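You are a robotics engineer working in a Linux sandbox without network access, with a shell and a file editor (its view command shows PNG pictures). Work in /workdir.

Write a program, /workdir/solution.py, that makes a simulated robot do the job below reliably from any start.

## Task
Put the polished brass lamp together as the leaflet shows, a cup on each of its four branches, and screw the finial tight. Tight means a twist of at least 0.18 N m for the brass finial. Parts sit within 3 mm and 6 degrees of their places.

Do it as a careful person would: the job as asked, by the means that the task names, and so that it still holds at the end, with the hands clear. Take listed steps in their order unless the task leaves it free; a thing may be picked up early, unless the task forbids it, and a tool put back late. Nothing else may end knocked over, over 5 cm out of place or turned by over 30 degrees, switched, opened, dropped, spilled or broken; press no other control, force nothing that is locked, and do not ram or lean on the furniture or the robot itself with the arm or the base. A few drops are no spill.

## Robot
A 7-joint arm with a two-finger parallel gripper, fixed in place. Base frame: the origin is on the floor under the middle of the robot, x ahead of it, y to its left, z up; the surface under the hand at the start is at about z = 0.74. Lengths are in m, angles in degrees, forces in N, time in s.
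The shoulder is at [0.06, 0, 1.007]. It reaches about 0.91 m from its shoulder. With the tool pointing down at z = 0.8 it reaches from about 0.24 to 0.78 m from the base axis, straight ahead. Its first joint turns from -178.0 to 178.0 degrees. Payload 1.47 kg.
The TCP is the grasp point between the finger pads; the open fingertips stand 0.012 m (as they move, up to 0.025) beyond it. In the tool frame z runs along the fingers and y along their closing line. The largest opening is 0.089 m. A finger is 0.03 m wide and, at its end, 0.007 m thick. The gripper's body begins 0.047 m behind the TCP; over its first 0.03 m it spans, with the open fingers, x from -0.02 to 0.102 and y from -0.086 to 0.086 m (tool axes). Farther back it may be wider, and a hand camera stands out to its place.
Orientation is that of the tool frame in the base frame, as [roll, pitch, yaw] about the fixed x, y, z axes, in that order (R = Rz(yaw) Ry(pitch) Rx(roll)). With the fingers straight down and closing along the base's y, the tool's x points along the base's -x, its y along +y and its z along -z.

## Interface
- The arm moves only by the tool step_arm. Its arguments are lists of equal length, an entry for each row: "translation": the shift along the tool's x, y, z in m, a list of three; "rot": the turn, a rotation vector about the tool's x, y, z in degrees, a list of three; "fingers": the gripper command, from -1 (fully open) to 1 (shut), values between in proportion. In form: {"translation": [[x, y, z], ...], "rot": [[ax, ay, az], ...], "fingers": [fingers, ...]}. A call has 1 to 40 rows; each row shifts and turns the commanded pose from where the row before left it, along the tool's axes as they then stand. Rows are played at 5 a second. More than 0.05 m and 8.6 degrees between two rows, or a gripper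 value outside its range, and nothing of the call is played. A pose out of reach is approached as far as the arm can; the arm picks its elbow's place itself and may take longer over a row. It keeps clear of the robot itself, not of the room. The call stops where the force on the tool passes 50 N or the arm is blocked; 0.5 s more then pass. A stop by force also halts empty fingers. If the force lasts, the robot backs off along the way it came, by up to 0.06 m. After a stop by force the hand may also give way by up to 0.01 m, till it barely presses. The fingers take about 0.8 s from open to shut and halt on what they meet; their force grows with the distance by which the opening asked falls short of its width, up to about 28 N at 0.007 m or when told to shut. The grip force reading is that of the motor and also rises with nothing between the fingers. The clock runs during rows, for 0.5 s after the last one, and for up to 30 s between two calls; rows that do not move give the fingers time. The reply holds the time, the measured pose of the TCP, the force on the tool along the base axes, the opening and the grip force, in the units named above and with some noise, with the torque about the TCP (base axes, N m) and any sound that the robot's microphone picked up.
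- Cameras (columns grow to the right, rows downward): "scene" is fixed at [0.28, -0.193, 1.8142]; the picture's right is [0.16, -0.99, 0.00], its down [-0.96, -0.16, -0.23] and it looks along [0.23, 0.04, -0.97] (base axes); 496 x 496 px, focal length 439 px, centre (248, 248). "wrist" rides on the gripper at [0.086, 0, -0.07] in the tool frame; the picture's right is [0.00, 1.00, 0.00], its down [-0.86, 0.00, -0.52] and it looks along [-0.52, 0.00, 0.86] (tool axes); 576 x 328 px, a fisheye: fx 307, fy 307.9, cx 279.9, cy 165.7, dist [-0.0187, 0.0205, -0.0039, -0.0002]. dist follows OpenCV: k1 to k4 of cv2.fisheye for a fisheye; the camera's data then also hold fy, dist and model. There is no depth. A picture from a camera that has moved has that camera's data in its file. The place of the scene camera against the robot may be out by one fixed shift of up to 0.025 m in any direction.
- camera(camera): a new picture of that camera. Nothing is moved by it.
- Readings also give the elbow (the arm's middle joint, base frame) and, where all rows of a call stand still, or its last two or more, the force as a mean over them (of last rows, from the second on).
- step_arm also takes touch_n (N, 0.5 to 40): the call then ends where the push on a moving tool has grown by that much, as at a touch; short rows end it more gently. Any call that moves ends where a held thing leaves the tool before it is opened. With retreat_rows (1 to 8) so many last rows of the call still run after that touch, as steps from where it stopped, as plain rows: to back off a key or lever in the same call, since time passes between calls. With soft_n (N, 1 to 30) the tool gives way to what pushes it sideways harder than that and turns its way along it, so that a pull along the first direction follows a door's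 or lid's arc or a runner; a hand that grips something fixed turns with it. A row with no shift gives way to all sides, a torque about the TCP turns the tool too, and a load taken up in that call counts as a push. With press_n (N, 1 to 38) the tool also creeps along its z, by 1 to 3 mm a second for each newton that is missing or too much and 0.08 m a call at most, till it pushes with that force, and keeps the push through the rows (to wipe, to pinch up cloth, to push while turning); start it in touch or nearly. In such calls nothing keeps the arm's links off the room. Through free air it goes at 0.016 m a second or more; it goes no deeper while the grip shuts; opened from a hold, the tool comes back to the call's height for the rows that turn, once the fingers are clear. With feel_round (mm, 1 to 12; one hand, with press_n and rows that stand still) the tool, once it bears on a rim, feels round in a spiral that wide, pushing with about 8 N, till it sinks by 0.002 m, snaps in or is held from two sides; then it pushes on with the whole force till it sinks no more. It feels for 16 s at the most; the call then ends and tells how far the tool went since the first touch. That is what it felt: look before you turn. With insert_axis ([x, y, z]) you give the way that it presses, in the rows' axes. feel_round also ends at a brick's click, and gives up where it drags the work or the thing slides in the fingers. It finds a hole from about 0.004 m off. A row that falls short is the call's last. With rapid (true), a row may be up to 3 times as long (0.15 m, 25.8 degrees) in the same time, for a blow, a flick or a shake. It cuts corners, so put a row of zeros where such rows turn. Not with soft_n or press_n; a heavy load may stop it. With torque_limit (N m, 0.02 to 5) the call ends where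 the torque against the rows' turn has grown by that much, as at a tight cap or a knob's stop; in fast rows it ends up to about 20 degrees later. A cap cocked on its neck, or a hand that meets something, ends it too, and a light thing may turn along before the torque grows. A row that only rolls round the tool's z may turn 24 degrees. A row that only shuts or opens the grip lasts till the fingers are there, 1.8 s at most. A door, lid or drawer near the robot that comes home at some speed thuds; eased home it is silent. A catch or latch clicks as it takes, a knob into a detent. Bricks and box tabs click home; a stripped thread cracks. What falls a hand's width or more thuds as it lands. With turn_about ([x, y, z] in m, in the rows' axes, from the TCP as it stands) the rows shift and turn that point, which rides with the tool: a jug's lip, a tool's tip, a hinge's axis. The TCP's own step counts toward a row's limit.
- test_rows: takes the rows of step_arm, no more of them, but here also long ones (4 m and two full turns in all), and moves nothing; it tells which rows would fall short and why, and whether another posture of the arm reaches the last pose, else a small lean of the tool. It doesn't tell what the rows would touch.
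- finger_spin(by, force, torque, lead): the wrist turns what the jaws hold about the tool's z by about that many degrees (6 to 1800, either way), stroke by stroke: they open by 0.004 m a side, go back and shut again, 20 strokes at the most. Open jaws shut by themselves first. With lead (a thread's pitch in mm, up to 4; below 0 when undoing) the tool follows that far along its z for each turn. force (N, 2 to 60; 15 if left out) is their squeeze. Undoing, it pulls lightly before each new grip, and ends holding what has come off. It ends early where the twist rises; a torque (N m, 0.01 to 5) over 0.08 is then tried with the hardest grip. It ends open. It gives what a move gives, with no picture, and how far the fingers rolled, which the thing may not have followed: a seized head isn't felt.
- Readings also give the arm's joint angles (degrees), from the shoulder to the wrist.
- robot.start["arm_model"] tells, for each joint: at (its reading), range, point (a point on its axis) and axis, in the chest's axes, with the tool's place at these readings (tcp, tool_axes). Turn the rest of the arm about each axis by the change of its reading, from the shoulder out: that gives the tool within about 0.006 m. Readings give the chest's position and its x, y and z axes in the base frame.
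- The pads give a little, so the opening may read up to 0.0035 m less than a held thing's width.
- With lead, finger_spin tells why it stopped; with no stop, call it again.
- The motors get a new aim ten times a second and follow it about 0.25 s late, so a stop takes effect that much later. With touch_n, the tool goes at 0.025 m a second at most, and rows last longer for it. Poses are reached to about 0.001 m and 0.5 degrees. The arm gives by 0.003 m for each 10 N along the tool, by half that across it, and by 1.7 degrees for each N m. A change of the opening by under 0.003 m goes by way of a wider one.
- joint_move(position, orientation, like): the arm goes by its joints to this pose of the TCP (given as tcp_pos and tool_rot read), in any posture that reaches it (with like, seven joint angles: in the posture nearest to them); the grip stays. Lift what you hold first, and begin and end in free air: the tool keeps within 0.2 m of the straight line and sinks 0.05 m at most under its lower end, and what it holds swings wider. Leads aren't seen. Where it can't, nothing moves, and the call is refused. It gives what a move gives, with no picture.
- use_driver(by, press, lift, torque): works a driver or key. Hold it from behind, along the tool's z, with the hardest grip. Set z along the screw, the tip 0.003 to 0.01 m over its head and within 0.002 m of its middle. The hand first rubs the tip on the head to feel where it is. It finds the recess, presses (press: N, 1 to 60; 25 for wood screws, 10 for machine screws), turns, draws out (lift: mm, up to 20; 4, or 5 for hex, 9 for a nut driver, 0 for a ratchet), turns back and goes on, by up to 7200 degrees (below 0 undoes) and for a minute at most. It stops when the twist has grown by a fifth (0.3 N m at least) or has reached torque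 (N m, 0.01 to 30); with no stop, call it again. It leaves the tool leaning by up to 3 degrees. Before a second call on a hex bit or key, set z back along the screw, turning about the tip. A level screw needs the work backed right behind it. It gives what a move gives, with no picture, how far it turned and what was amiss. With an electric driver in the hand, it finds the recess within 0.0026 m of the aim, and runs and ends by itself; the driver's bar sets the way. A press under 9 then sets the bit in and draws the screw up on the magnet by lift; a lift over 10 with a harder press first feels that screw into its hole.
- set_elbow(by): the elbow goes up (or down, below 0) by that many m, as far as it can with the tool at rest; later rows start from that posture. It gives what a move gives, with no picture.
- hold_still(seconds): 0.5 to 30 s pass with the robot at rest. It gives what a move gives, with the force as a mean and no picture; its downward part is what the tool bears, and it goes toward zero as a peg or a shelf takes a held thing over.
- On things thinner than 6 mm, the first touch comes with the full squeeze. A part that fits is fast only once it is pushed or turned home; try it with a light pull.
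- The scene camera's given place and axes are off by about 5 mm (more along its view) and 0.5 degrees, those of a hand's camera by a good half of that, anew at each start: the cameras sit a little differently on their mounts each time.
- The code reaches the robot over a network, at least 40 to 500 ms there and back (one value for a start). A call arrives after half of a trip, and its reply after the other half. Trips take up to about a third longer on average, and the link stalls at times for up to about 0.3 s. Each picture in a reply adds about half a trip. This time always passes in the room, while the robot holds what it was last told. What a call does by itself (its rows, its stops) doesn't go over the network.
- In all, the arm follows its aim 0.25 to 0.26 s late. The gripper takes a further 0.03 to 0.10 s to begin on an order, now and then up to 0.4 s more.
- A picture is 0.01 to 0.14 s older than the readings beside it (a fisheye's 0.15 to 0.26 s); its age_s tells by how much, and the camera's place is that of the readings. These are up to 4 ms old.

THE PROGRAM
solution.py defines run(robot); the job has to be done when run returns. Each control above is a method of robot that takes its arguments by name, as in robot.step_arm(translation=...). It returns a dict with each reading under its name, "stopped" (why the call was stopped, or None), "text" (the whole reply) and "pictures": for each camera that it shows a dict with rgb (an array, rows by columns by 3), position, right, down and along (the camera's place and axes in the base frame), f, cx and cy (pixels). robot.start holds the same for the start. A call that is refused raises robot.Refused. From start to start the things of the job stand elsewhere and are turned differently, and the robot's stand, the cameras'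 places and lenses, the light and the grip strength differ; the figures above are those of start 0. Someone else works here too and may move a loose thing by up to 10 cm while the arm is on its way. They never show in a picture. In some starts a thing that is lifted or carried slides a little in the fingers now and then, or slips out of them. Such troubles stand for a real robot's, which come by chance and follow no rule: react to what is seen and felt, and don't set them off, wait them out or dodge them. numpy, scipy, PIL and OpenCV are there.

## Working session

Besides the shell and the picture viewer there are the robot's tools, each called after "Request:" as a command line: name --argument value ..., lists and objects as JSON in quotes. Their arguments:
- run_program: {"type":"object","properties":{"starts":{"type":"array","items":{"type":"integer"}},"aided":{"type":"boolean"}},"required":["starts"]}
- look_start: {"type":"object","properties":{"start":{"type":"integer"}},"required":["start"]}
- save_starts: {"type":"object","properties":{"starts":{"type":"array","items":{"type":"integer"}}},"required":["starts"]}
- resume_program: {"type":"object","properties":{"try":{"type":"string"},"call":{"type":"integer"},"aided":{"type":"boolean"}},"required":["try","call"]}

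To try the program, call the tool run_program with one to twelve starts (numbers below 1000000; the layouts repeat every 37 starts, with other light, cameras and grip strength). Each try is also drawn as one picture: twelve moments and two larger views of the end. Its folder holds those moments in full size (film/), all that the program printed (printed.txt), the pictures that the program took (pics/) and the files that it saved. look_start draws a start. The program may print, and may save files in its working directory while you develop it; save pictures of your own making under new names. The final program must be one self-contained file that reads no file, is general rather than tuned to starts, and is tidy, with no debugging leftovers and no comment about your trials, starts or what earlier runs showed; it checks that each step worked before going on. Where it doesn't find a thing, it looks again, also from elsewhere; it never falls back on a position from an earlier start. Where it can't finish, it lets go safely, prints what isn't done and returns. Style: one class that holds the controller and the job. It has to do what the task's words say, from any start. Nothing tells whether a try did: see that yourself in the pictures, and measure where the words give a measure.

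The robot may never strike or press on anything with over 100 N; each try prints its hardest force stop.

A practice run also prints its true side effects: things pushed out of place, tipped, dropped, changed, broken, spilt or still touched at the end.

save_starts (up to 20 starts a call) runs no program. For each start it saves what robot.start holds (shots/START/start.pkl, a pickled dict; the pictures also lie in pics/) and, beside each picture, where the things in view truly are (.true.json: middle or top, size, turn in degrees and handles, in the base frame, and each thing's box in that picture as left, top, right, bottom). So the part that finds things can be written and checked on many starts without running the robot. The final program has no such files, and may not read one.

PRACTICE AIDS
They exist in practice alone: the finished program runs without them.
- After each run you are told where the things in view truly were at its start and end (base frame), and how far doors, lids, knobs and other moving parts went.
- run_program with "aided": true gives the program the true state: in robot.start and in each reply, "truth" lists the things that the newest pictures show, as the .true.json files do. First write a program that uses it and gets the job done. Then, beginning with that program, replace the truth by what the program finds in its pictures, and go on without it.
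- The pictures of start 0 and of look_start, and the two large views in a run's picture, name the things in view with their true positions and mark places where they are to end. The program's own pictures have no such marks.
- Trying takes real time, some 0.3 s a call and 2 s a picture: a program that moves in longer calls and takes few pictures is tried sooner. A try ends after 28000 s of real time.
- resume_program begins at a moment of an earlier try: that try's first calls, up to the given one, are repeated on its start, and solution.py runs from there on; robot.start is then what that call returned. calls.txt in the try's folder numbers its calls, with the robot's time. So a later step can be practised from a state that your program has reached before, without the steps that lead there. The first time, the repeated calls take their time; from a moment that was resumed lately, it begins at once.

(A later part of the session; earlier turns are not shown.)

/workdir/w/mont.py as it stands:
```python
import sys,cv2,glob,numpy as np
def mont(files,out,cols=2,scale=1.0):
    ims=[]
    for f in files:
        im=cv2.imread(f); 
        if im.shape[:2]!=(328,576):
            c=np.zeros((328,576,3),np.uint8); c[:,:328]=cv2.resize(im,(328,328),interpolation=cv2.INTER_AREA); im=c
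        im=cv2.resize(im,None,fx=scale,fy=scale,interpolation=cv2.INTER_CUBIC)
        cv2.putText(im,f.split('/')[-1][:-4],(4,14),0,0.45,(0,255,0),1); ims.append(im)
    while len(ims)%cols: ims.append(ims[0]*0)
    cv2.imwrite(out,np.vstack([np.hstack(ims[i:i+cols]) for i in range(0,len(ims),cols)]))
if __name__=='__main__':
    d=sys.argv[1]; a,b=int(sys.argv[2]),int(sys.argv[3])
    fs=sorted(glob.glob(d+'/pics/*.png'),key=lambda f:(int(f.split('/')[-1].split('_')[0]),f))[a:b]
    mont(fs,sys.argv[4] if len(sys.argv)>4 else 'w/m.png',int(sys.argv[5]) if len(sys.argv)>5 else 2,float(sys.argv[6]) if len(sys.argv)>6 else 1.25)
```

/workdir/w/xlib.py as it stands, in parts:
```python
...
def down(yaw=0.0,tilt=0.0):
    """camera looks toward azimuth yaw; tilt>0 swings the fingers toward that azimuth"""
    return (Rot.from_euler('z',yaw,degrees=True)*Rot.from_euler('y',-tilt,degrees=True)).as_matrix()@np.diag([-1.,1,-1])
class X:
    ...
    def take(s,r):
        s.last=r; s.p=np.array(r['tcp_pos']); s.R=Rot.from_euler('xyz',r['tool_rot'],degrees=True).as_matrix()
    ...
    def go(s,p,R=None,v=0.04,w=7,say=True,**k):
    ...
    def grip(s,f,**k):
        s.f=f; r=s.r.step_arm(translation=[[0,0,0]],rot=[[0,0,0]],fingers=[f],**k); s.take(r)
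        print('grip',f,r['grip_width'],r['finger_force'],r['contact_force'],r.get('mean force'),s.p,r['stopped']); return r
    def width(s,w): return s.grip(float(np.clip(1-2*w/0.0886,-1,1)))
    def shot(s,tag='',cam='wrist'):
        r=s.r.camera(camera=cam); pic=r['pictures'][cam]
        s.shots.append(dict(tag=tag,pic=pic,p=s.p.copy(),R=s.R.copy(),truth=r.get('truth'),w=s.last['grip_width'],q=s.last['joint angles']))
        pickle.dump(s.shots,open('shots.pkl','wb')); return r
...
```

View /workdir/w/a.png

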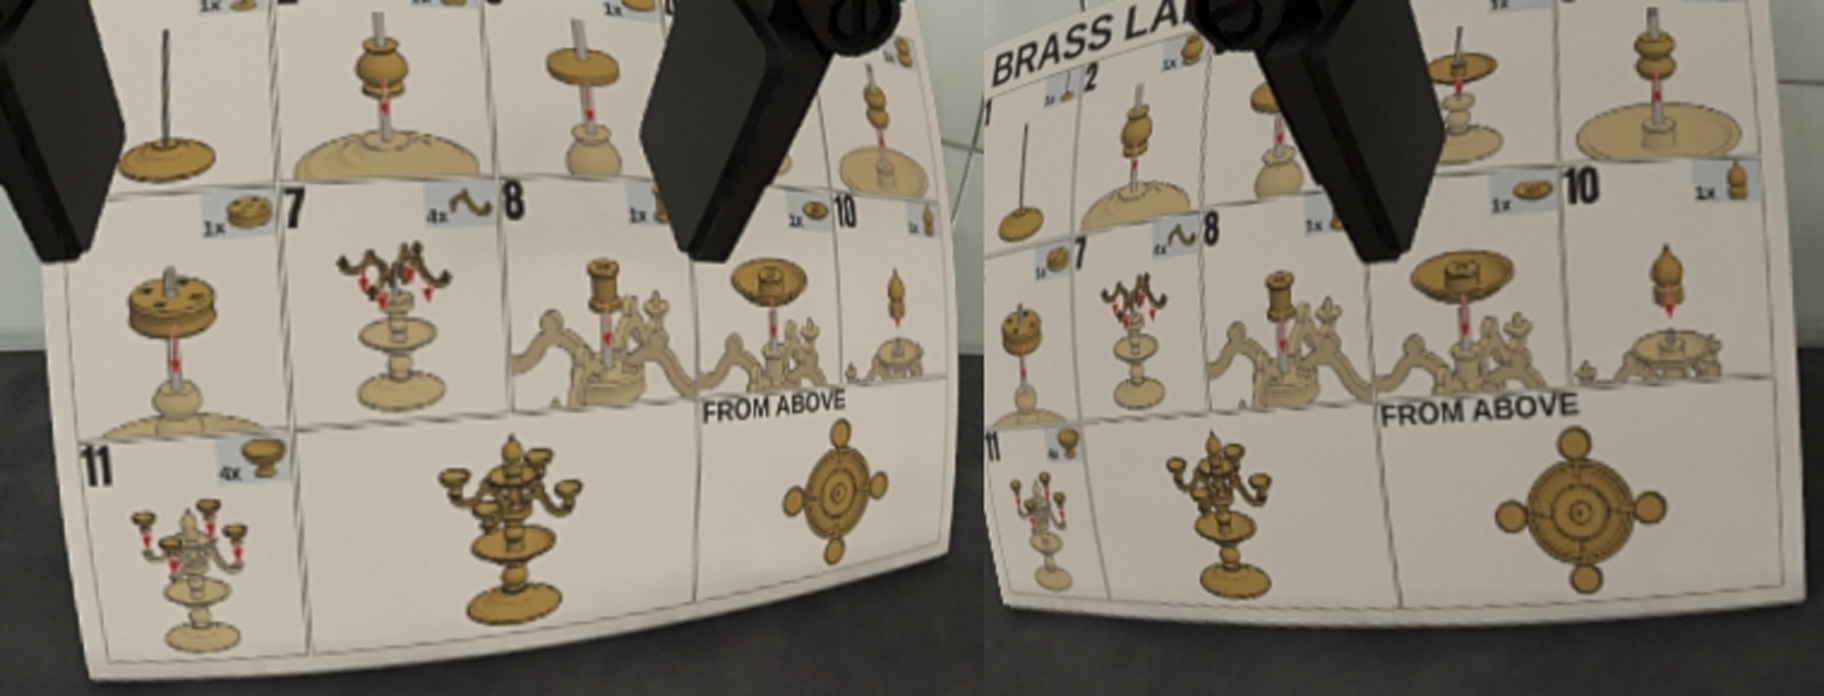

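Request:
run_program --starts '[0]'

```text
start 0: the program ran to its end; ended at 88 s after 68 calls; force stops 0; side effects: none; picture: runs/005_start0/film.png
truly, at the start (base frame, m): lamp foot middle [0.565, -0.113, 0.862], turned 6.0 degrees; vase stem middle [0.372, -0.004, 0.763], turned 115.0 degrees; brass collar middle [0.53, 0.318, 0.748], turned 135.0 degrees; large oil dish middle [0.482, 0.152, 0.753], turned 179.0 degrees; beaded stem middle [0.627, 0.103, 0.759], turned 6.0 degrees; branch ring middle [0.578, 0.019, 0.75], turned 3.0 degrees; slim stem middle [0.339, 0.248, 0.755], turned 84.0 degrees; small oil dish middle [0.405, -0.126, 0.75], turned -136.0 degrees; lamp branch middle [0.483, -0.358, 0.775], turned 75.0 degrees; oil cup middle [0.48, -0.495, 0.754], turned 174.0 degrees; lamp branch middle [0.329, -0.374, 0.763], turned 24.0 degrees; oil cup middle [0.3, -0.218, 0.754], turned -91.0 degrees; lamp branch middle [0.557, -0.52, 0.763], turned -95.0 degrees; oil cup middle [0.383, -0.25, 0.754], turned 68.0 degrees; lamp branch middle [0.661, -0.416, 0.763], turned -173.0 degrees; oil cup middle [0.369, -0.492, 0.754], turned 74.0 degrees
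truly, at the end (base frame, m): lamp foot middle [0.565, -0.113, 0.862], turned 6.0 degrees; vase stem middle [0.372, -0.004, 0.763], turned 115.0 degrees; brass collar middle [0.53, 0.318, 0.748], turned 135.0 degrees; large oil dish middle [0.482, 0.152, 0.753], turned 179.0 degrees; beaded stem middle [0.627, 0.103, 0.759], turned 6.0 degrees; branch ring middle [0.578, 0.019, 0.75], turned 3.0 degrees; slim stem middle [0.339, 0.248, 0.755], turned 84.0 degrees; small oil dish middle [0.405, -0.126, 0.75], turned -136.0 degrees; lamp branch middle [0.483, -0.358, 0.775], turned 75.0 degrees; oil cup middle [0.48, -0.495, 0.754], turned 174.0 degrees; lamp branch middle [0.329, -0.374, 0.763], turned 24.0 degrees; oil cup middle [0.3, -0.218, 0.754], turned -91.0 degrees; lamp branch middle [0.557, -0.52, 0.763], turned -95.0 degrees; oil cup middle [0.383, -0.25, 0.754], turned 68.0 degrees; lamp branch middle [0.661, -0.416, 0.763], turned -173.0 degrees; oil cup middle [0.369, -0.492, 0.754], turned 74.0 degrees
4 59.6] [-16.82 -13.44  86.9 ] F [0.0, -0.3, -0.1] w 0.0886 [-46.6, 68.9, -0.6, 21.8, 0.2, 89.7, -39.7] {'out of reach, approached as far as the arm can': 'row 1 (row 1: the arm is stretched; short by 0.005 m and 6.0 degrees)'}
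go 25.2 [ 0.528 -0.52   0.83 ] err [12.8  4.3 55.3] [-27.2    1.73 156.22] F [-1.1, -0.5, 0.4] w 0.0886 [-47.5, 69.6, -0.9, 20.9, 2.7, 91.1, -26.5] {'out of reach, approached as far as the arm can': 'row 2 (row 2: the arm is stretched; short by 0.002 m and 3.0 degrees)'}
go 29.0 [ 0.5  -0.5   0.95] err [-0.2 -0.5 -1.2] [ 0.1  0.1 -0.2] F [0.7, 0.0, 0.2] w 0.0886 [-44.9, 43.8, -7.1, 57.0, 5.0, 79.6, 39.3] {}
go 33.5 [ 0.4122 -0.4996  0.81  ] err [-0.1  0.  -1.8] [ 0.18 -0.03 -0.38] F [-0.1, 0.1, -0.1] w 0.0886 [-48.2, 56.8, -1.4, 56.7, -14.1, 86.6, -35.5] {}
go 39.4 [ 0.3116 -0.4819  0.8   ] err [1.  0.2 0.3] [-0.02 -0.1  -0.  ] F [0.2, 0.5, 0.3] w 0.0886 [-64.7, 26.6, 2.5, 110.6, -1.5, 42.7, -51.3] {}
go 44.3 [ 0.4269 -0.4229  0.83  ] err [ 1.   1.5 -0.2] [ 0.14 -0.24 -0.03] F [-0.7, 0.1, 0.0] w 0.0886 [-49.4, 47.5, -2.1, 68.7, 5.5, 88.7, 7.4] {}
go 48.2 [ 0.3786 -0.3393  0.83  ] err [ 0.2  0.7 -0.4] [ 0.14 -0.04 -0.1 ] F [-0.4, -0.1, 0.3] w 0.0886 [-45.6, 10.9, -1.2, 128.3, 0.5, 41.0, 12.9] {}
go 52.9 [ 0.5589 -0.278   0.85  ] err [ 1.  -0.8  1. ] [ 0.21  0.06 -0.1 ] F [-0.3, 0.4, 0.9] w 0.0886 [-38.0, 27.0, 10.2, 100.8, -5.6, 52.7, -15.4] {}
go 58.7 [ 0.5548 -0.3665  0.85  ] err [-1.4 -0.5 -0.8] [ 0.08 -0.11  0.07] F [-0.1, -0.1, -0.8] w 0.0886 [-41.0, 44.3, -2.7, 71.9, 19.3, 75.9, 50.0] {}
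go 63.5 [ 0.405 -0.17   0.83 ] err [ 1.5 -2.3 -0.6] [ 0.   -0.19 -0.07] F [0.3, -0.1, 0.6] w 0.0886 [-33.2, 5.4, -1.2, 134.7, 20.9, 53.3, 41.0] {}
go 66.3 [ 0.4  -0.2   1.05] err [-2.4  0.2  0. ] [ 0.2 -0.  -0.3] F [0.4, -0.6, -0.4] w 0.0886 [-36.5, -16.9, 5.0, 120.5, 1.6, 76.4, 58.2] {}
go 69.2 [ 0.565  -0.1088  1.    ] err [ 0.6  0.3 -1.2] [ 0.1  -0.09  0.07] F [0.1, 0.1, 0.5] w 0.0886 [-29.0, 13.1, 9.7, 96.2, 17.1, 78.2, 65.9] {}
go 74.8 [ 0.5409 -0.113   1.02  ] err [ 0.8 -1.6  0.3] [ 0.2 -0.  -0.1] F [-1.3, 0.1, 0.0] w 0.0886 [-27.6, 3.4, 14.5, 104.3, -0.7, 72.4, -12.7] {}
go 81.0 [ 0.565  -0.2745  0.9587] err [1.9 0.4 0.3] [-0.    0.21  0.21] F [0.5, -0.6, 0.1] w 0.0886 [-49.0, 51.5, 14.0, 49.5, 24.4, 108.3, 54.3] {}
go 85.8 [ 0.4  -0.2   1.05] err [ 1.1 -0.1 -3.1] [-0.2 -0.3  0.3] F [0.5, 0.2, -0.5] w 0.0886 [-44.2, -17.0, 12.0, 120.8, 3.5, 75.5, 56.1] {}
grip 1 0.0 23.4 [-0.1, 0.9, 0.3] [-0.11, 0.0, 0.06] [ 0.3998 -0.2003  1.0471] None
```

```bash
cd /workdir; python3 w/mont.py runs/005_start0 2 11 w/m0.png 3 1.1;python3 w/mont.py runs/005_start0 11 20 w/m1.png 3 1.1
```

```text
(no output)
```

View /workdir/w/m0.png

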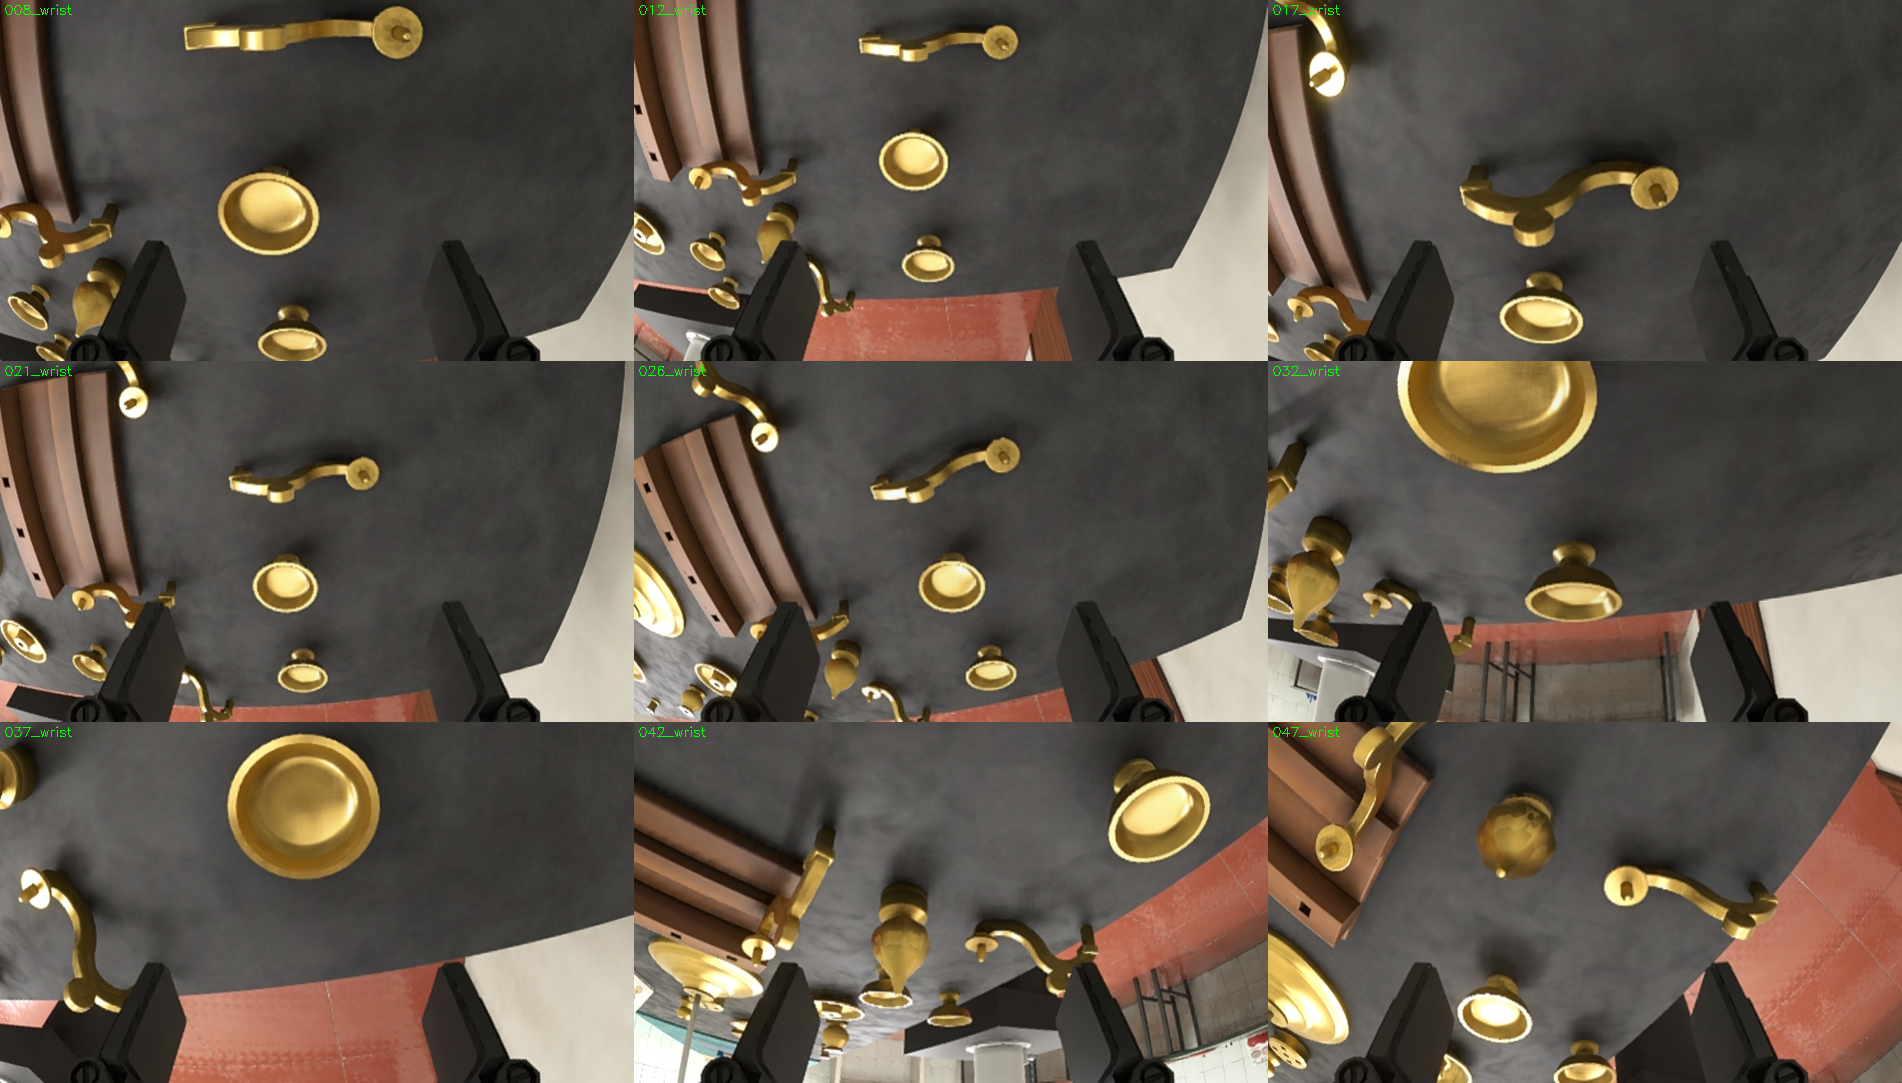

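View /workdir/w/m1.png

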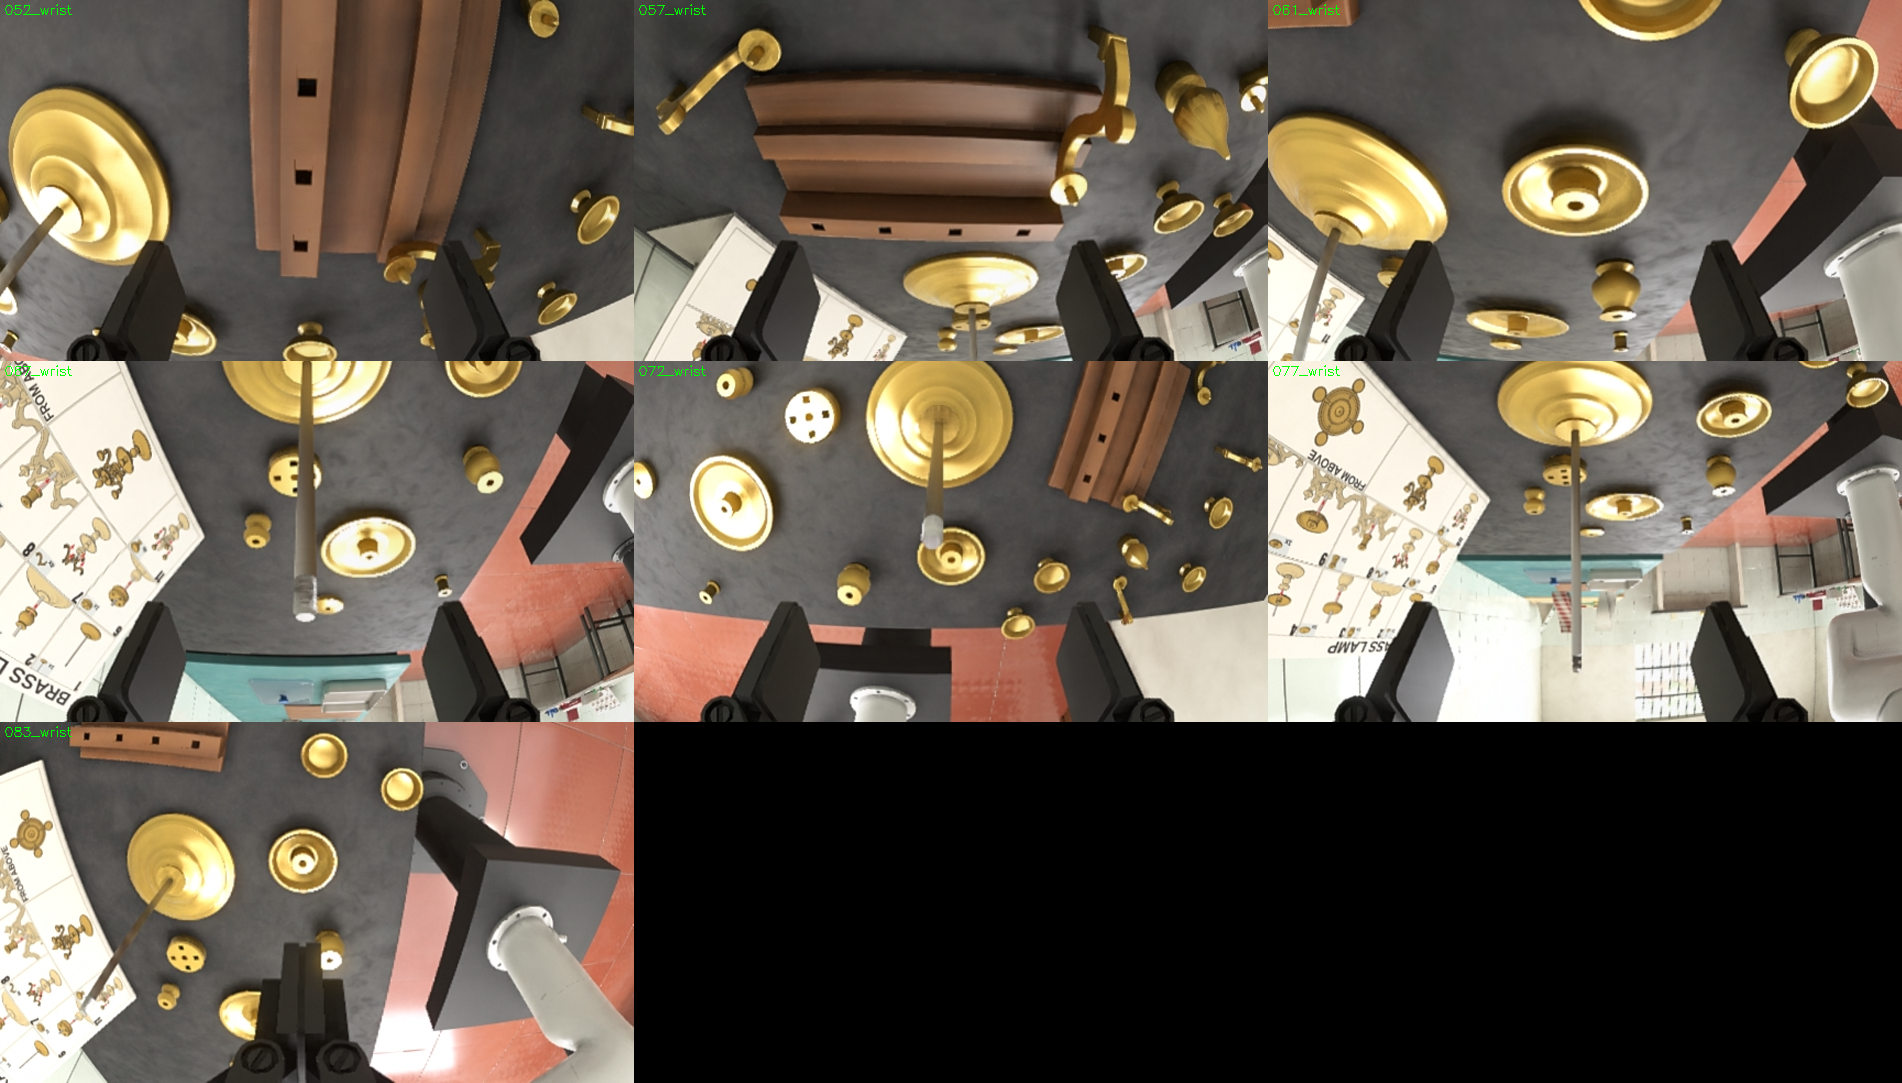

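```bash
cd /workdir; cat > w/t1.py <<'E'
import pickle, numpy as np
from scipy.spatial.transform import Rotation as Rot
np.set_printoptions(precision=4,suppress=True,linewidth=160)
for run in ('004','005'):
    S=pickle.load(open(f'runs/{run}_start0/shots.pkl','rb'))
    for s in S[1:12]:
        p=s['pic']; Rc=np.c_[p['right'],p['down'],p['along']]
        print(s['R'].T@(p['position']-s['p'])*1000, Rot.from_matrix(s['R'].T@Rc).as_euler('ZYX',degrees=True), p['age_s'])
print()
for i in range(0,37,2):
    d=pickle.load(open(f'shots/{i}/start.pkl','rb')); p=d['pictures']['wrist']; R=Rot.from_euler('xyz',d['tool_rot'],degrees=True).as_matrix()
    Rc=np.c_[p['right'],p['down'],p['along']]
    print(i,R.T@(p['position']-d['tcp_pos'])*1000, Rot.from_matrix(R.T@Rc).as_euler('ZYX',degrees=True),p['f'],p['fy'],p['cx'],p['cy'],p['dist'],p['rgb'].shape,d['grip_width'])
import json
print([ (json.load(open(f'shots/{i}/pics/000_scene.true.json'))['things'][0]['name'][:6],json.load(open(f'shots/{i}/pics/000_scene.true.json'))['things'][0]['yaw']) for i in range(37)])
E
python3 w/t1.py; pip list 2>/dev/null
```

```text
[ 86.8831  -1.0153 -70.449 ] [ 89.9995   0.0647 -31.0783] 0.19
[ 86.611   -0.811  -70.7543] [ 90.051   -0.0185 -31.1238] 0.189
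[ 86.1845  -0.5865 -71.4397] [ 90.0696  -0.1072 -31.0953] 0.189
[ 86.3304  -0.6    -70.4043] [ 89.9892   0.034  -31.1031] 0.205
[ 86.3373  -0.6    -70.6278] [ 89.985   -0.0072 -31.1031] 0.206
[ 86.6229  -0.2228 -70.3486] [ 89.979   -0.0134 -31.1512] 0.18
[ 86.2715  -0.2    -71.0133] [ 90.0027  -0.0512 -31.0811] 0.209
[ 86.7774  -0.2517 -70.1516] [ 89.9935   0.0326 -31.0593] 0.211
[ 86.3145  -0.1636 -70.924 ] [ 89.966    0.0989 -31.1019] 0.194
[ 86.7245  -0.3254 -70.7494] [ 90.0192   0.0782 -31.0973] 0.195
[ 86.7969  -0.4    -70.5963] [ 90.0567  -0.0034 -31.0557] 0.184
[ 85.8268   0.2582 -70.4685] [ 89.9453  -0.0656 -31.1671] 0.18
[ 85.9975   0.0731 -69.8512] [ 90.0031  -0.0682 -31.2079] 0.192
[ 86.0864   0.2581 -70.7536] [ 90.0005  -0.0755 -31.204 ] 0.201
[ 85.8127   0.2117 -69.8237] [ 90.0123  -0.0307 -31.2027] 0.196
[ 86.2205   0.1796 -69.0045] [ 89.8811  -0.08   -31.243 ] 0.197
[ 85.9152   0.5101 -70.5502] [ 90.0242  -0.039  -31.1646] 0.185
[ 86.1005   0.6955 -70.7175] [ 89.9483   0.037  -31.1695] 0.196
[ 85.7951   0.7185 -69.8512] [ 89.9842   0.0427 -31.2874] 0.188
[ 85.6426   0.5279 -69.8518] [ 90.0132  -0.0307 -31.215 ] 0.19
[ 86.301    0.3882 -70.4497] [ 90.0278   0.1036 -31.1974] 0.191
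[ 86.4745   0.9557 -70.0012] [ 90.0569   0.0795 -31.1862] 0.196

0 [ 86.9  -0.2 -70.5] [ 89.9423   0.0179 -31.0719] 307.0 307.9 279.9 165.7 [-0.0187  0.0205 -0.0039 -0.0002] (328, 576, 3) 0.0886
2 [ 86.7999   0.1515 -70.5   ] [ 90.0143  -0.0577 -31.0305] 307.0 307.9 279.9 165.7 [-0.0187  0.0205 -0.0039 -0.0002] (328, 576, 3) 0.089
4 [ 86.5002  -0.049  -70.4   ] [ 90.0534   0.0483 -31.118 ] 307.0 307.9 279.9 165.7 [-0.0187  0.0205 -0.0039 -0.0002] (328, 576, 3) 0.0888
6 [ 86.5  -0.5 -70.6] [ 90.0465  -0.0115 -31.1514] 307.0 307.9 279.9 165.7 [-0.0187  0.0205 -0.0039 -0.0002] (328, 576, 3) 0.0886
8 [ 86.    0.  -70.2] [ 90.0091   0.045  -31.1799] 307.0 307.9 279.9 165.7 [-0.0187  0.0205 -0.0039 -0.0002] (328, 576, 3) 0.0887
10 [ 86.3007   0.3494 -70.3   ] [ 89.901   -0.0242 -31.1338] 307.0 307.9 279.9 165.7 [-0.0187  0.0205 -0.0039 -0.0002] (328, 576, 3) 0.0888
12 [ 86.2  -0.4 -70.4] [ 89.948   0.075 -31.177] 307.0 307.9 279.9 165.7 [-0.0187  0.0205 -0.0039 -0.0002] (328, 576, 3) 0.0886
14 [ 85.6   0.2 -70.5] [ 89.8502   0.0816 -31.1899] 307.0 307.9 279.9 165.7 [-0.0187  0.0205 -0.0039 -0.0002] (328, 576, 3) 0.0887
16 [ 85.8  -0.5 -70.6] [ 89.9608  -0.0044 -31.0227] 307.0 307.9 279.9 165.7 [-0.0187  0.0205 -0.0039 -0.0002] (328, 576, 3) 0.089
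18 [ 85.9   0.1 -70.3] [ 89.9484  -0.0917 -31.2929] 307.0 307.9 279.9 165.7 [-0.0187  0.0205 -0.0039 -0.0002] (328, 576, 3) 0.0889
20 [ 85.7   0.4 -70.5] [ 89.8989  -0.0462 -31.1671] 307.0 307.9 279.9 165.7 [-0.0187  0.0205 -0.0039 -0.0002] (328, 576, 3) 0.0885
22 [ 86.5   0.3 -70.3] [ 89.9569   0.0537 -31.0797] 307.0 307.9 279.9 165.7 [-0.0187  0.0205 -0.0039 -0.0002] (328, 576, 3) 0.0888
24 [ 85.9   0.2 -70.3] [ 90.0547  -0.0101 -31.1387] 307.0 307.9 279.9 165.7 [-0.0187  0.0205 -0.0039 -0.0002] (328, 576, 3) 0.0888
26 [ 85.8  -0.6 -70.4] [ 89.9167   0.0143 -31.1672] 307.0 307.9 279.9 165.7 [-0.0187  0.0205 -0.0039 -0.0002] (328, 576, 3) 0.0888
28 [ 85.7773  -0.0772 -70.3501] [ 89.9835  -0.0274 -31.1261] 307.0 307.9 279.9 165.7 [-0.0187  0.0205 -0.0039 -0.0002] (328, 576, 3) 0.0887
30 [ 85.9   0.1 -70.5] [ 89.9665   0.0527 -31.1849] 307.0 307.9 279.9 165.7 [-0.0187  0.0205 -0.0039 -0.0002] (328, 576, 3) 0.0889
32 [ 86.8  -0.2 -70.4] [ 90.0017   0.1259 -31.1436] 307.0 307.9 279.9 165.7 [-0.0187  0.0205 -0.0039 -0.0002] (328, 576, 3) 0.0888
34 [ 86.1  -0.5 -70.4] [ 90.0309   0.034  -31.2546] 307.0 307.9 279.9 165.7 [-0.0187  0.0205 -0.0039 -0.0002] (328, 576, 3) 0.089
36 [ 86.8004  -0.1485 -70.5   ] [ 90.0265  -0.0573 -31.231 ] 307.0 307.9 279.9 165.7 [-0.0187  0.0205 -0.0039 -0.0002] (328, 576, 3) 0.0888
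[('lamp f', 6.0), ('lamp f', -89.0), ('lamp f', -86.0), ('lamp f', -90.0), ('lamp f', 134.0), ('lamp f', 162.0), ('lamp f', 82.0), ('lamp f', 133.0), ('lamp f', 180.0), ('lamp f', 3.0), ('lamp f', 40.0), ('lamp f', -177.0), ('lamp f', 150.0), ('lamp f', -91.0), ('lamp f', 96.0), ('lamp f', -89.0), ('lamp f', -90.0), ('lamp f', -147.0), ('lamp f', -39.0), ('lamp f', -95.0), ('lamp f', 176.0), ('lamp f', 159.0), ('lamp f', -84.0), ('lamp f', 5.0), ('lamp f', 47.0), ('lamp f', -84.0), ('lamp f', 41.0), ('lamp f', -121.0), ('lamp f', -15.0), ('lamp f', 17.0), ('lamp f', 177.0), ('lamp f', 160.0), ('lamp f', -45.0), ('lamp f', -94.0), ('lamp f', -92.0), ('lamp f', 115.0), ('lamp f', 105.0)]
```

```bash
cd /workdir; cat > w/t2.py <<'E'
import json, pickle, numpy as np
for s in range(37):
    th={}
    for c in ('scene','wrist'):
        for t in json.load(open(f'shots/{s}/pics/000_{c}.true.json'))['things']:
            th[(t['name'],tuple(t['centre']))]=t
    g=lambda n:[t for t in th.values() if t['name']==n]
    far=[(t['name'],round(float(np.hypot(t['centre'][0]-.06,t['centre'][1])),2)) for t in th.values() if np.hypot(t['centre'][0]-.06,t['centre'][1])>0.69]
    f=g('lamp foot')[0]
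    print(s,f['yaw'],f['yaw']%90,'ring',g('branch ring')[0]['yaw']%90,'r foot',round(float(np.hypot(f['centre'][0]-.06,f['centre'][1])),2),far)
E
python3 w/t2.py; python3 -m pip list 2>/dev/null | head -40; python3 -V; which gcc g++
```

```text
0 6.0 6.0 ring 3.0 r foot 0.52 [('lamp branch', 0.72), ('lamp branch', 0.73)]
1 -89.0 1.0 ring 73.0 r foot 0.4 []
2 -86.0 4.0 ring 14.0 r foot 0.48 [('lamp branch', 0.76), ('oil cup', 0.72), ('oil cup', 0.85)]
3 -90.0 0.0 ring 71.0 r foot 0.47 []
4 134.0 44.0 ring 89.0 r foot 0.58 [('oil cup', 0.69), ('lamp branch', 0.77), ('oil cup', 0.77), ('lamp branch', 0.7)]
5 162.0 72.0 ring 86.0 r foot 0.54 [('lamp branch', 0.69)]
6 82.0 82.0 ring 19.0 r foot 0.45 [('oil cup', 0.69)]
7 133.0 43.0 ring 65.0 r foot 0.53 [('lamp branch', 0.76), ('lamp branch', 0.77)]
8 180.0 0.0 ring 2.0 r foot 0.55 [('slim stem', 0.69), ('oil cup', 0.75)]
9 3.0 3.0 ring 60.0 r foot 0.4 [('oil cup', 0.73)]
10 40.0 40.0 ring 89.0 r foot 0.66 [('branch ring', 0.75), ('lamp branch', 0.76), ('lamp branch', 0.77)]
11 -177.0 3.0 ring 82.0 r foot 0.36 [('lamp branch', 0.78), ('lamp branch', 0.7), ('oil cup', 0.75), ('oil cup', 0.8)]
12 150.0 60.0 ring 73.0 r foot 0.53 [('oil cup', 0.82), ('oil cup', 0.75)]
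13 -91.0 89.0 ring 23.0 r foot 0.42 []
14 96.0 6.0 ring 35.0 r foot 0.48 [('oil cup', 0.71), ('lamp branch', 0.74)]
15 -89.0 1.0 ring 54.0 r foot 0.51 [('lamp branch', 0.74), ('lamp branch', 0.74)]
16 -90.0 0.0 ring 85.0 r foot 0.49 [('oil cup', 0.8), ('lamp branch', 0.7), ('oil cup', 0.78)]
17 -147.0 33.0 ring 33.0 r foot 0.46 [('branch ring', 0.72)]
18 -39.0 51.0 ring 24.0 r foot 0.58 [('beaded stem', 0.69), ('lamp branch', 0.79), ('oil cup', 0.74)]
19 -95.0 85.0 ring 4.0 r foot 0.47 []
20 176.0 86.0 ring 62.0 r foot 0.48 [('oil cup', 0.77)]
21 159.0 69.0 ring 76.0 r foot 0.39 [('oil cup', 0.79), ('lamp branch', 0.79), ('oil cup', 0.76)]
22 -84.0 6.0 ring 4.0 r foot 0.49 [('oil cup', 0.77)]
23 5.0 5.0 ring 8.0 r foot 0.5 [('oil cup', 0.75), ('lamp branch', 0.7)]
24 47.0 47.0 ring 23.0 r foot 0.5 [('lamp branch', 0.78), ('oil cup', 0.79)]
25 -84.0 6.0 ring 30.0 r foot 0.52 []
26 41.0 41.0 ring 6.0 r foot 0.56 [('brass collar', 0.82), ('beaded stem', 0.8)]
27 -121.0 59.0 ring 9.0 r foot 0.58 [('large oil dish', 0.72), ('oil cup', 0.7), ('lamp branch', 0.74)]
28 -15.0 75.0 ring 15.0 r foot 0.51 [('lamp branch', 0.72)]
29 17.0 17.0 ring 46.0 r foot 0.53 []
30 177.0 87.0 ring 51.0 r foot 0.48 [('oil cup', 0.79), ('lamp branch', 0.75)]
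31 160.0 70.0 ring 16.0 r foot 0.49 []
32 -45.0 45.0 ring 57.0 r foot 0.54 [('branch ring', 0.77), ('lamp branch', 0.72), ('oil cup', 0.74), ('lamp branch', 0.72)]
33 -94.0 86.0 ring 73.0 r foot 0.46 [('oil cup', 0.75)]
34 -92.0 88.0 ring 60.0 r foot 0.51 [('brass collar', 0.86), ('beaded stem', 0.85), ('branch ring', 0.77)]
35 115.0 25.0 ring 61.0 r foot 0.46 []
36 105.0 15.0 ring 54.0 r foot 0.48 [('lamp branch', 0.7), ('oil cup', 0.71), ('oil cup', 0.82), ('lamp branch', 0.75)]
Python 3.13.15which: no gcc in (/usr/local/sbin:/usr/local/bin:/usr/sbin:/usr/bin:/sbin:/bin)
which: no g++ in (/usr/local/sbin:/usr/local/bin:/usr/sbin:/usr/bin:/sbin:/bin)
```

Request:
look_start --start 10

```text
t: 0.0
tcp_pos: [0.4608, 0.0443, 1.0335]
tool_rot: [180.0, 0.0, 179.9]
contact_force: [-0.1, 0.4, -0.2]
wrist_torque: [-0.02, 0.0, -0.03]
grip_width: 0.0888
finger_force: 0.1
joint angles: [89.6, -44.0, -61.1, 118.5, -37.5, 87.2, -140.7]
elbow: [0.1042, -0.1848, 1.2323]
chest position: [-0.0001, 0.0, 1.0071]
chest axes: [[1.0, 0.0, 0.0], [0.0, 1.0, 0.0], [0.0, 0.0, 1.0]]
pictures: runs/006_start10/pics/000_scene.png, runs/006_start10/pics/000_wrist.png
```

```bash
cd /workdir; cat >> w/xlib.py <<'E'
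    def fine(s,p,R=None,n=3,tol=0.0003):
        R=s.cR if R is None else R
        p=np.array(p,float); r=s.go(p,R,say=False)
        for i in range(n):
            e=p-s.p; a=Rot.from_matrix(R@s.R.T)
            print('   fine',(e*1000).round(2),np.degrees(a.as_rotvec()).round(2))
            if np.linalg.norm(e)<tol: break
            r=s.go(s.cp+e,a.as_matrix()@s.cR,say=False)
        return r
    def hold(s,t=1.0):
        r=s.r.hold_still(seconds=t); s.take(r); print('hold',s.p,r['mean force'],r['wrist_torque'],r['grip_width'],r['finger_force'],[l for l in r['text'].split('\n') if 'sound' in l or 'hear' in l]); return r
    def brief(s,r):
        return {k:v for k,v in r.items() if k not in ('text','joint angles','elbow','chest position','chest axes','truth','pictures',"joints allow a turn about the tool's z of") and v is not None}
E
cat w/xlib.py > solution.py; cat >> solution.py <<'E'
def run(robot):
    x=X(robot)
    x.go([0.35,-0.3,1.1],down(90,0)); x.go([0.37,-0.1,1.1],down(180,0))
    # gripper shown to the scene camera
    Rs=down(180,-90)   # fingers forward, camera on top
    Rr=Rs@Rot.from_euler('z',90,degrees=True).as_matrix()
    x.go([0.45,-0.18,1.35],down(180,-45)); x.go([0.5,-0.18,1.5],Rs); x.shot('g','scene'); x.grip(1); x.shot('g','scene'); x.grip(0); x.shot('g','scene');
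    x.go([0.5,-0.18,1.5],Rr); x.shot('g','scene'); x.grip(-1); x.shot('g','scene');  x.grip(1); x.shot('g','scene')
    x.grip(-1)
    x.go([0.5,-0.18,1.5],Rs); x.go([0.45,-0.18,1.35],down(180,-45)); x.go([0.37,-0.1,1.1],down(180,0))
    x.go([0.372,-0.004,0.85]); x.hold(); x.width(0.06); x.shot('pre')
    x.fine([0.372,-0.004,0.80]); x.shot('pre')
    x.fine([0.372,-0.004,0.775]); x.hold(); x.shot('at')
    x.grip(1); x.hold(); x.shot('gripped')
    x.go([0.372,-0.004,0.85],v=0.02); x.hold(2); x.shot('lift')
    x.go([0.45,-0.05,1.08]); x.go([0.565,-0.113,1.08]); x.shot('over')
    x.fine([0.565,-0.113,1.03]); x.hold(); x.shot('over')
    r=x.go(x.cp-[0,0,0.04],v=0.002,touch_n=3); print(x.brief(r)); x.hold(); x.shot('touch')
E
```

```text
(no output)
```

Request:
run_program --starts '[0]' --aided true

```text
start 0: the program ran to its end; ended at 68 s after 52 calls; force stops 0; side effects: lp vase is still touched; picture: runs/007_start0/film.png
truly, at the start (base frame, m): lamp foot middle [0.565, -0.113, 0.862], turned 6.0 degrees; vase stem middle [0.372, -0.004, 0.763], turned 115.0 degrees; brass collar middle [0.53, 0.318, 0.748], turned 135.0 degrees; large oil dish middle [0.482, 0.152, 0.753], turned 179.0 degrees; beaded stem middle [0.627, 0.103, 0.759], turned 6.0 degrees; branch ring middle [0.578, 0.019, 0.75], turned 3.0 degrees; slim stem middle [0.339, 0.248, 0.755], turned 84.0 degrees; small oil dish middle [0.405, -0.126, 0.75], turned -136.0 degrees; lamp branch middle [0.483, -0.358, 0.775], turned 75.0 degrees; oil cup middle [0.48, -0.495, 0.754], turned 174.0 degrees; lamp branch middle [0.329, -0.374, 0.763], turned 24.0 degrees; oil cup middle [0.3, -0.218, 0.754], turned -91.0 degrees; lamp branch middle [0.557, -0.52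, 0.763], turned -95.0 degrees; oil cup middle [0.383, -0.25, 0.754], turned 68.0 degrees; lamp branch middle [0.661, -0.416, 0.763], turned -173.0 degrees; oil cup middle [0.369, -0.492, 0.754], turned 74.0 degrees
truly, at the end (base frame, m): lamp foot middle [0.565, -0.113, 0.862], turned 6.0 degrees; vase stem middle [0.566, -0.113, 1.007], turned 113.0 degrees; brass collar middle [0.53, 0.318, 0.748], turned 135.0 degrees; large oil dish middle [0.482, 0.152, 0.753], turned 179.0 degrees; beaded stem middle [0.627, 0.103, 0.759], turned 6.0 degrees; branch ring middle [0.578, 0.019, 0.75], turned 3.0 degrees; slim stem middle [0.339, 0.248, 0.755], turned 84.0 degrees; small oil dish middle [0.405, -0.126, 0.75], turned -136.0 degrees; lamp branch middle [0.483, -0.358, 0.775], turned 75.0 degrees; oil cup middle [0.48, -0.495, 0.754], turned 174.0 degrees; lamp branch middle [0.329, -0.374, 0.763], turned 24.0 degrees; oil cup middle [0.3, -0.218, 0.754], turned -91.0 degrees; lamp branch middle [0.557, -0.52, 0.763], turned -95.0 degrees; oil cup middle [0.383, -0.25, 0.754], turned 68.0 degrees; lamp branch middle [0.661, -0.416, 0.763], turned -173.0 degrees; oil cup middle [0.369, -0.492, 0.754], turned 74.0 degrees
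.8] {}
hold [ 0.3732 -0.0054  0.8515] [0.11, -0.03, -0.16] [-0.04, 0.0, 0.01] 0.0886 0.1 []
grip -0.35440180586907455 0.0599 0.1 [0.2, -0.2, 0.0] [-0.09, -0.03, 0.35] [ 0.3732 -0.0054  0.8515] None
   fine [-0.7  1.4 -0.8] [ 0.1 -0.1  0.1]
   fine [ 0.6 -0.9  0.3] [ 0.1 -0.   0.2]
   fine [ 0.4 -0.8  0.2] [ 0.1  0.  -0.4]
   fine [ 1.2 -0.4  0.8] [-0.1 -0.3 -0. ]
   fine [-0.4  0.2  0.2] [ 0.1  0.2 -0. ]
   fine [-0.5  0.2 -0.9] [0.1 0.2 0.1]
hold [ 0.3712 -0.0045  0.7752] [0.12, 0.03, -0.02] [-0.02, -0.02, -0.02] 0.0599 0.0 []
grip 1 0.0407 28.2 [-0.1, 0.5, 0.1] [0.29, 0.04, 0.04] [ 0.3713 -0.0044  0.7752] None
hold [ 0.3713 -0.0044  0.7752] [0.07, 0.22, 0.02] [0.04, 0.0, 0.02] 0.0407 27.2 []
go 51.0 [ 0.372 -0.004  0.85 ] err [-1.  -0.6 -1.3] [ 0.2  0.2 -0.1] F [0.5, 0.5, -2.8] w 0.0407 [-17.5, -20.5, 17.3, 158.0, 9.8, 42.3, -8.4] {}
hold [ 0.3713 -0.0046  0.8485] [-0.21, -0.03, -3.3] [0.01, 0.03, -0.01] 0.0407 27.1 []
go 55.9 [ 0.45 -0.05  1.08] err [0.  0.9 1.7] [ 0.1  0.1 -0.1] F [0.8, 0.4, -3.2] w 0.0407 [-22.7, -16.9, 12.8, 115.0, 4.2, 81.8, -10.9] {}
go 57.5 [ 0.565 -0.113  1.08 ] err [ 0.6  0.  -0.6] [ 0.1  0.  -0.1] F [0.0, -0.2, -3.8] w 0.0407 [-23.4, 8.3, 11.7, 88.6, -1.2, 83.4, -11.6] {}
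   fine [ 0.8 -0.7 -1. ] [-0.   0.1  0.1]
   fine [-0.2  0.7  1.1] [-0.1 -0.   0.1]
   fine [ 0.2 -0.4 -0.1] [-0.1 -0.   0.1]
hold [ 0.5648 -0.1128  1.03  ] [0.25, 0.12, -3.34] [0.0, 0.04, -0.01] 0.0407 27.7 []
go 65.7 [ 0.5658 -0.1134  0.99  ] err [ 0.1 -0.2 29.1] [ 0.   -0.09 -0.09] F [-0.4, 1.1, -2.6] w 0.0407 [-23.2, 8.1, 11.3, 98.8, -1.5, 73.4, -11.8] {'stopped': "stopped in row 9: the force on the tool changed by as much as was asked; the commanded pose now lies on the row's line, as far along as the tool got", 'stopped in row 9': "the force on the tool changed by as much as was asked; the commanded pose now lies on the row's line, as far along as the tool got"}
{'stopped': "stopped in row 9: the force on the tool changed by as much as was asked; the commanded pose now lies on the row's line, as far along as the tool got", 't': 65.7, 'tcp_pos': [0.5659, -0.1136, 1.0191], 'tool_rot': [-179.8, 0.0, 0.2], 'contact_force': [-0.4, 1.1, -2.6], 'wrist_torque': [-0.04, 0.04, 0.01], 'grip_width': 0.0407, 'finger_force': 27.6, 'stopped in row 9': "the force on the tool changed by as much as was asked; the commanded pose now lies on the row's line, as far along as the tool got"}
hold [ 0.5659 -0.1136  1.0191] [-0.35, 0.09, -3.03] [-0.02, 0.02, 0.02] 0.0407 27.9 []
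```

```bash
cd /workdir; python3 -c "
import cv2, numpy as np, glob
fs=sorted(glob.glob('runs/007_start0/pics/*scene.png'))[1:]
ims=[cv2.imread(f) for f in fs]
cv2.imwrite('w/m0.png',np.vstack([np.hstack(ims[:3]),np.hstack(ims[3:6])]))
"; python3 w/mont.py runs/007_start0 8 20 w/m1.png 3 1.0
```

```text
(no output)
```

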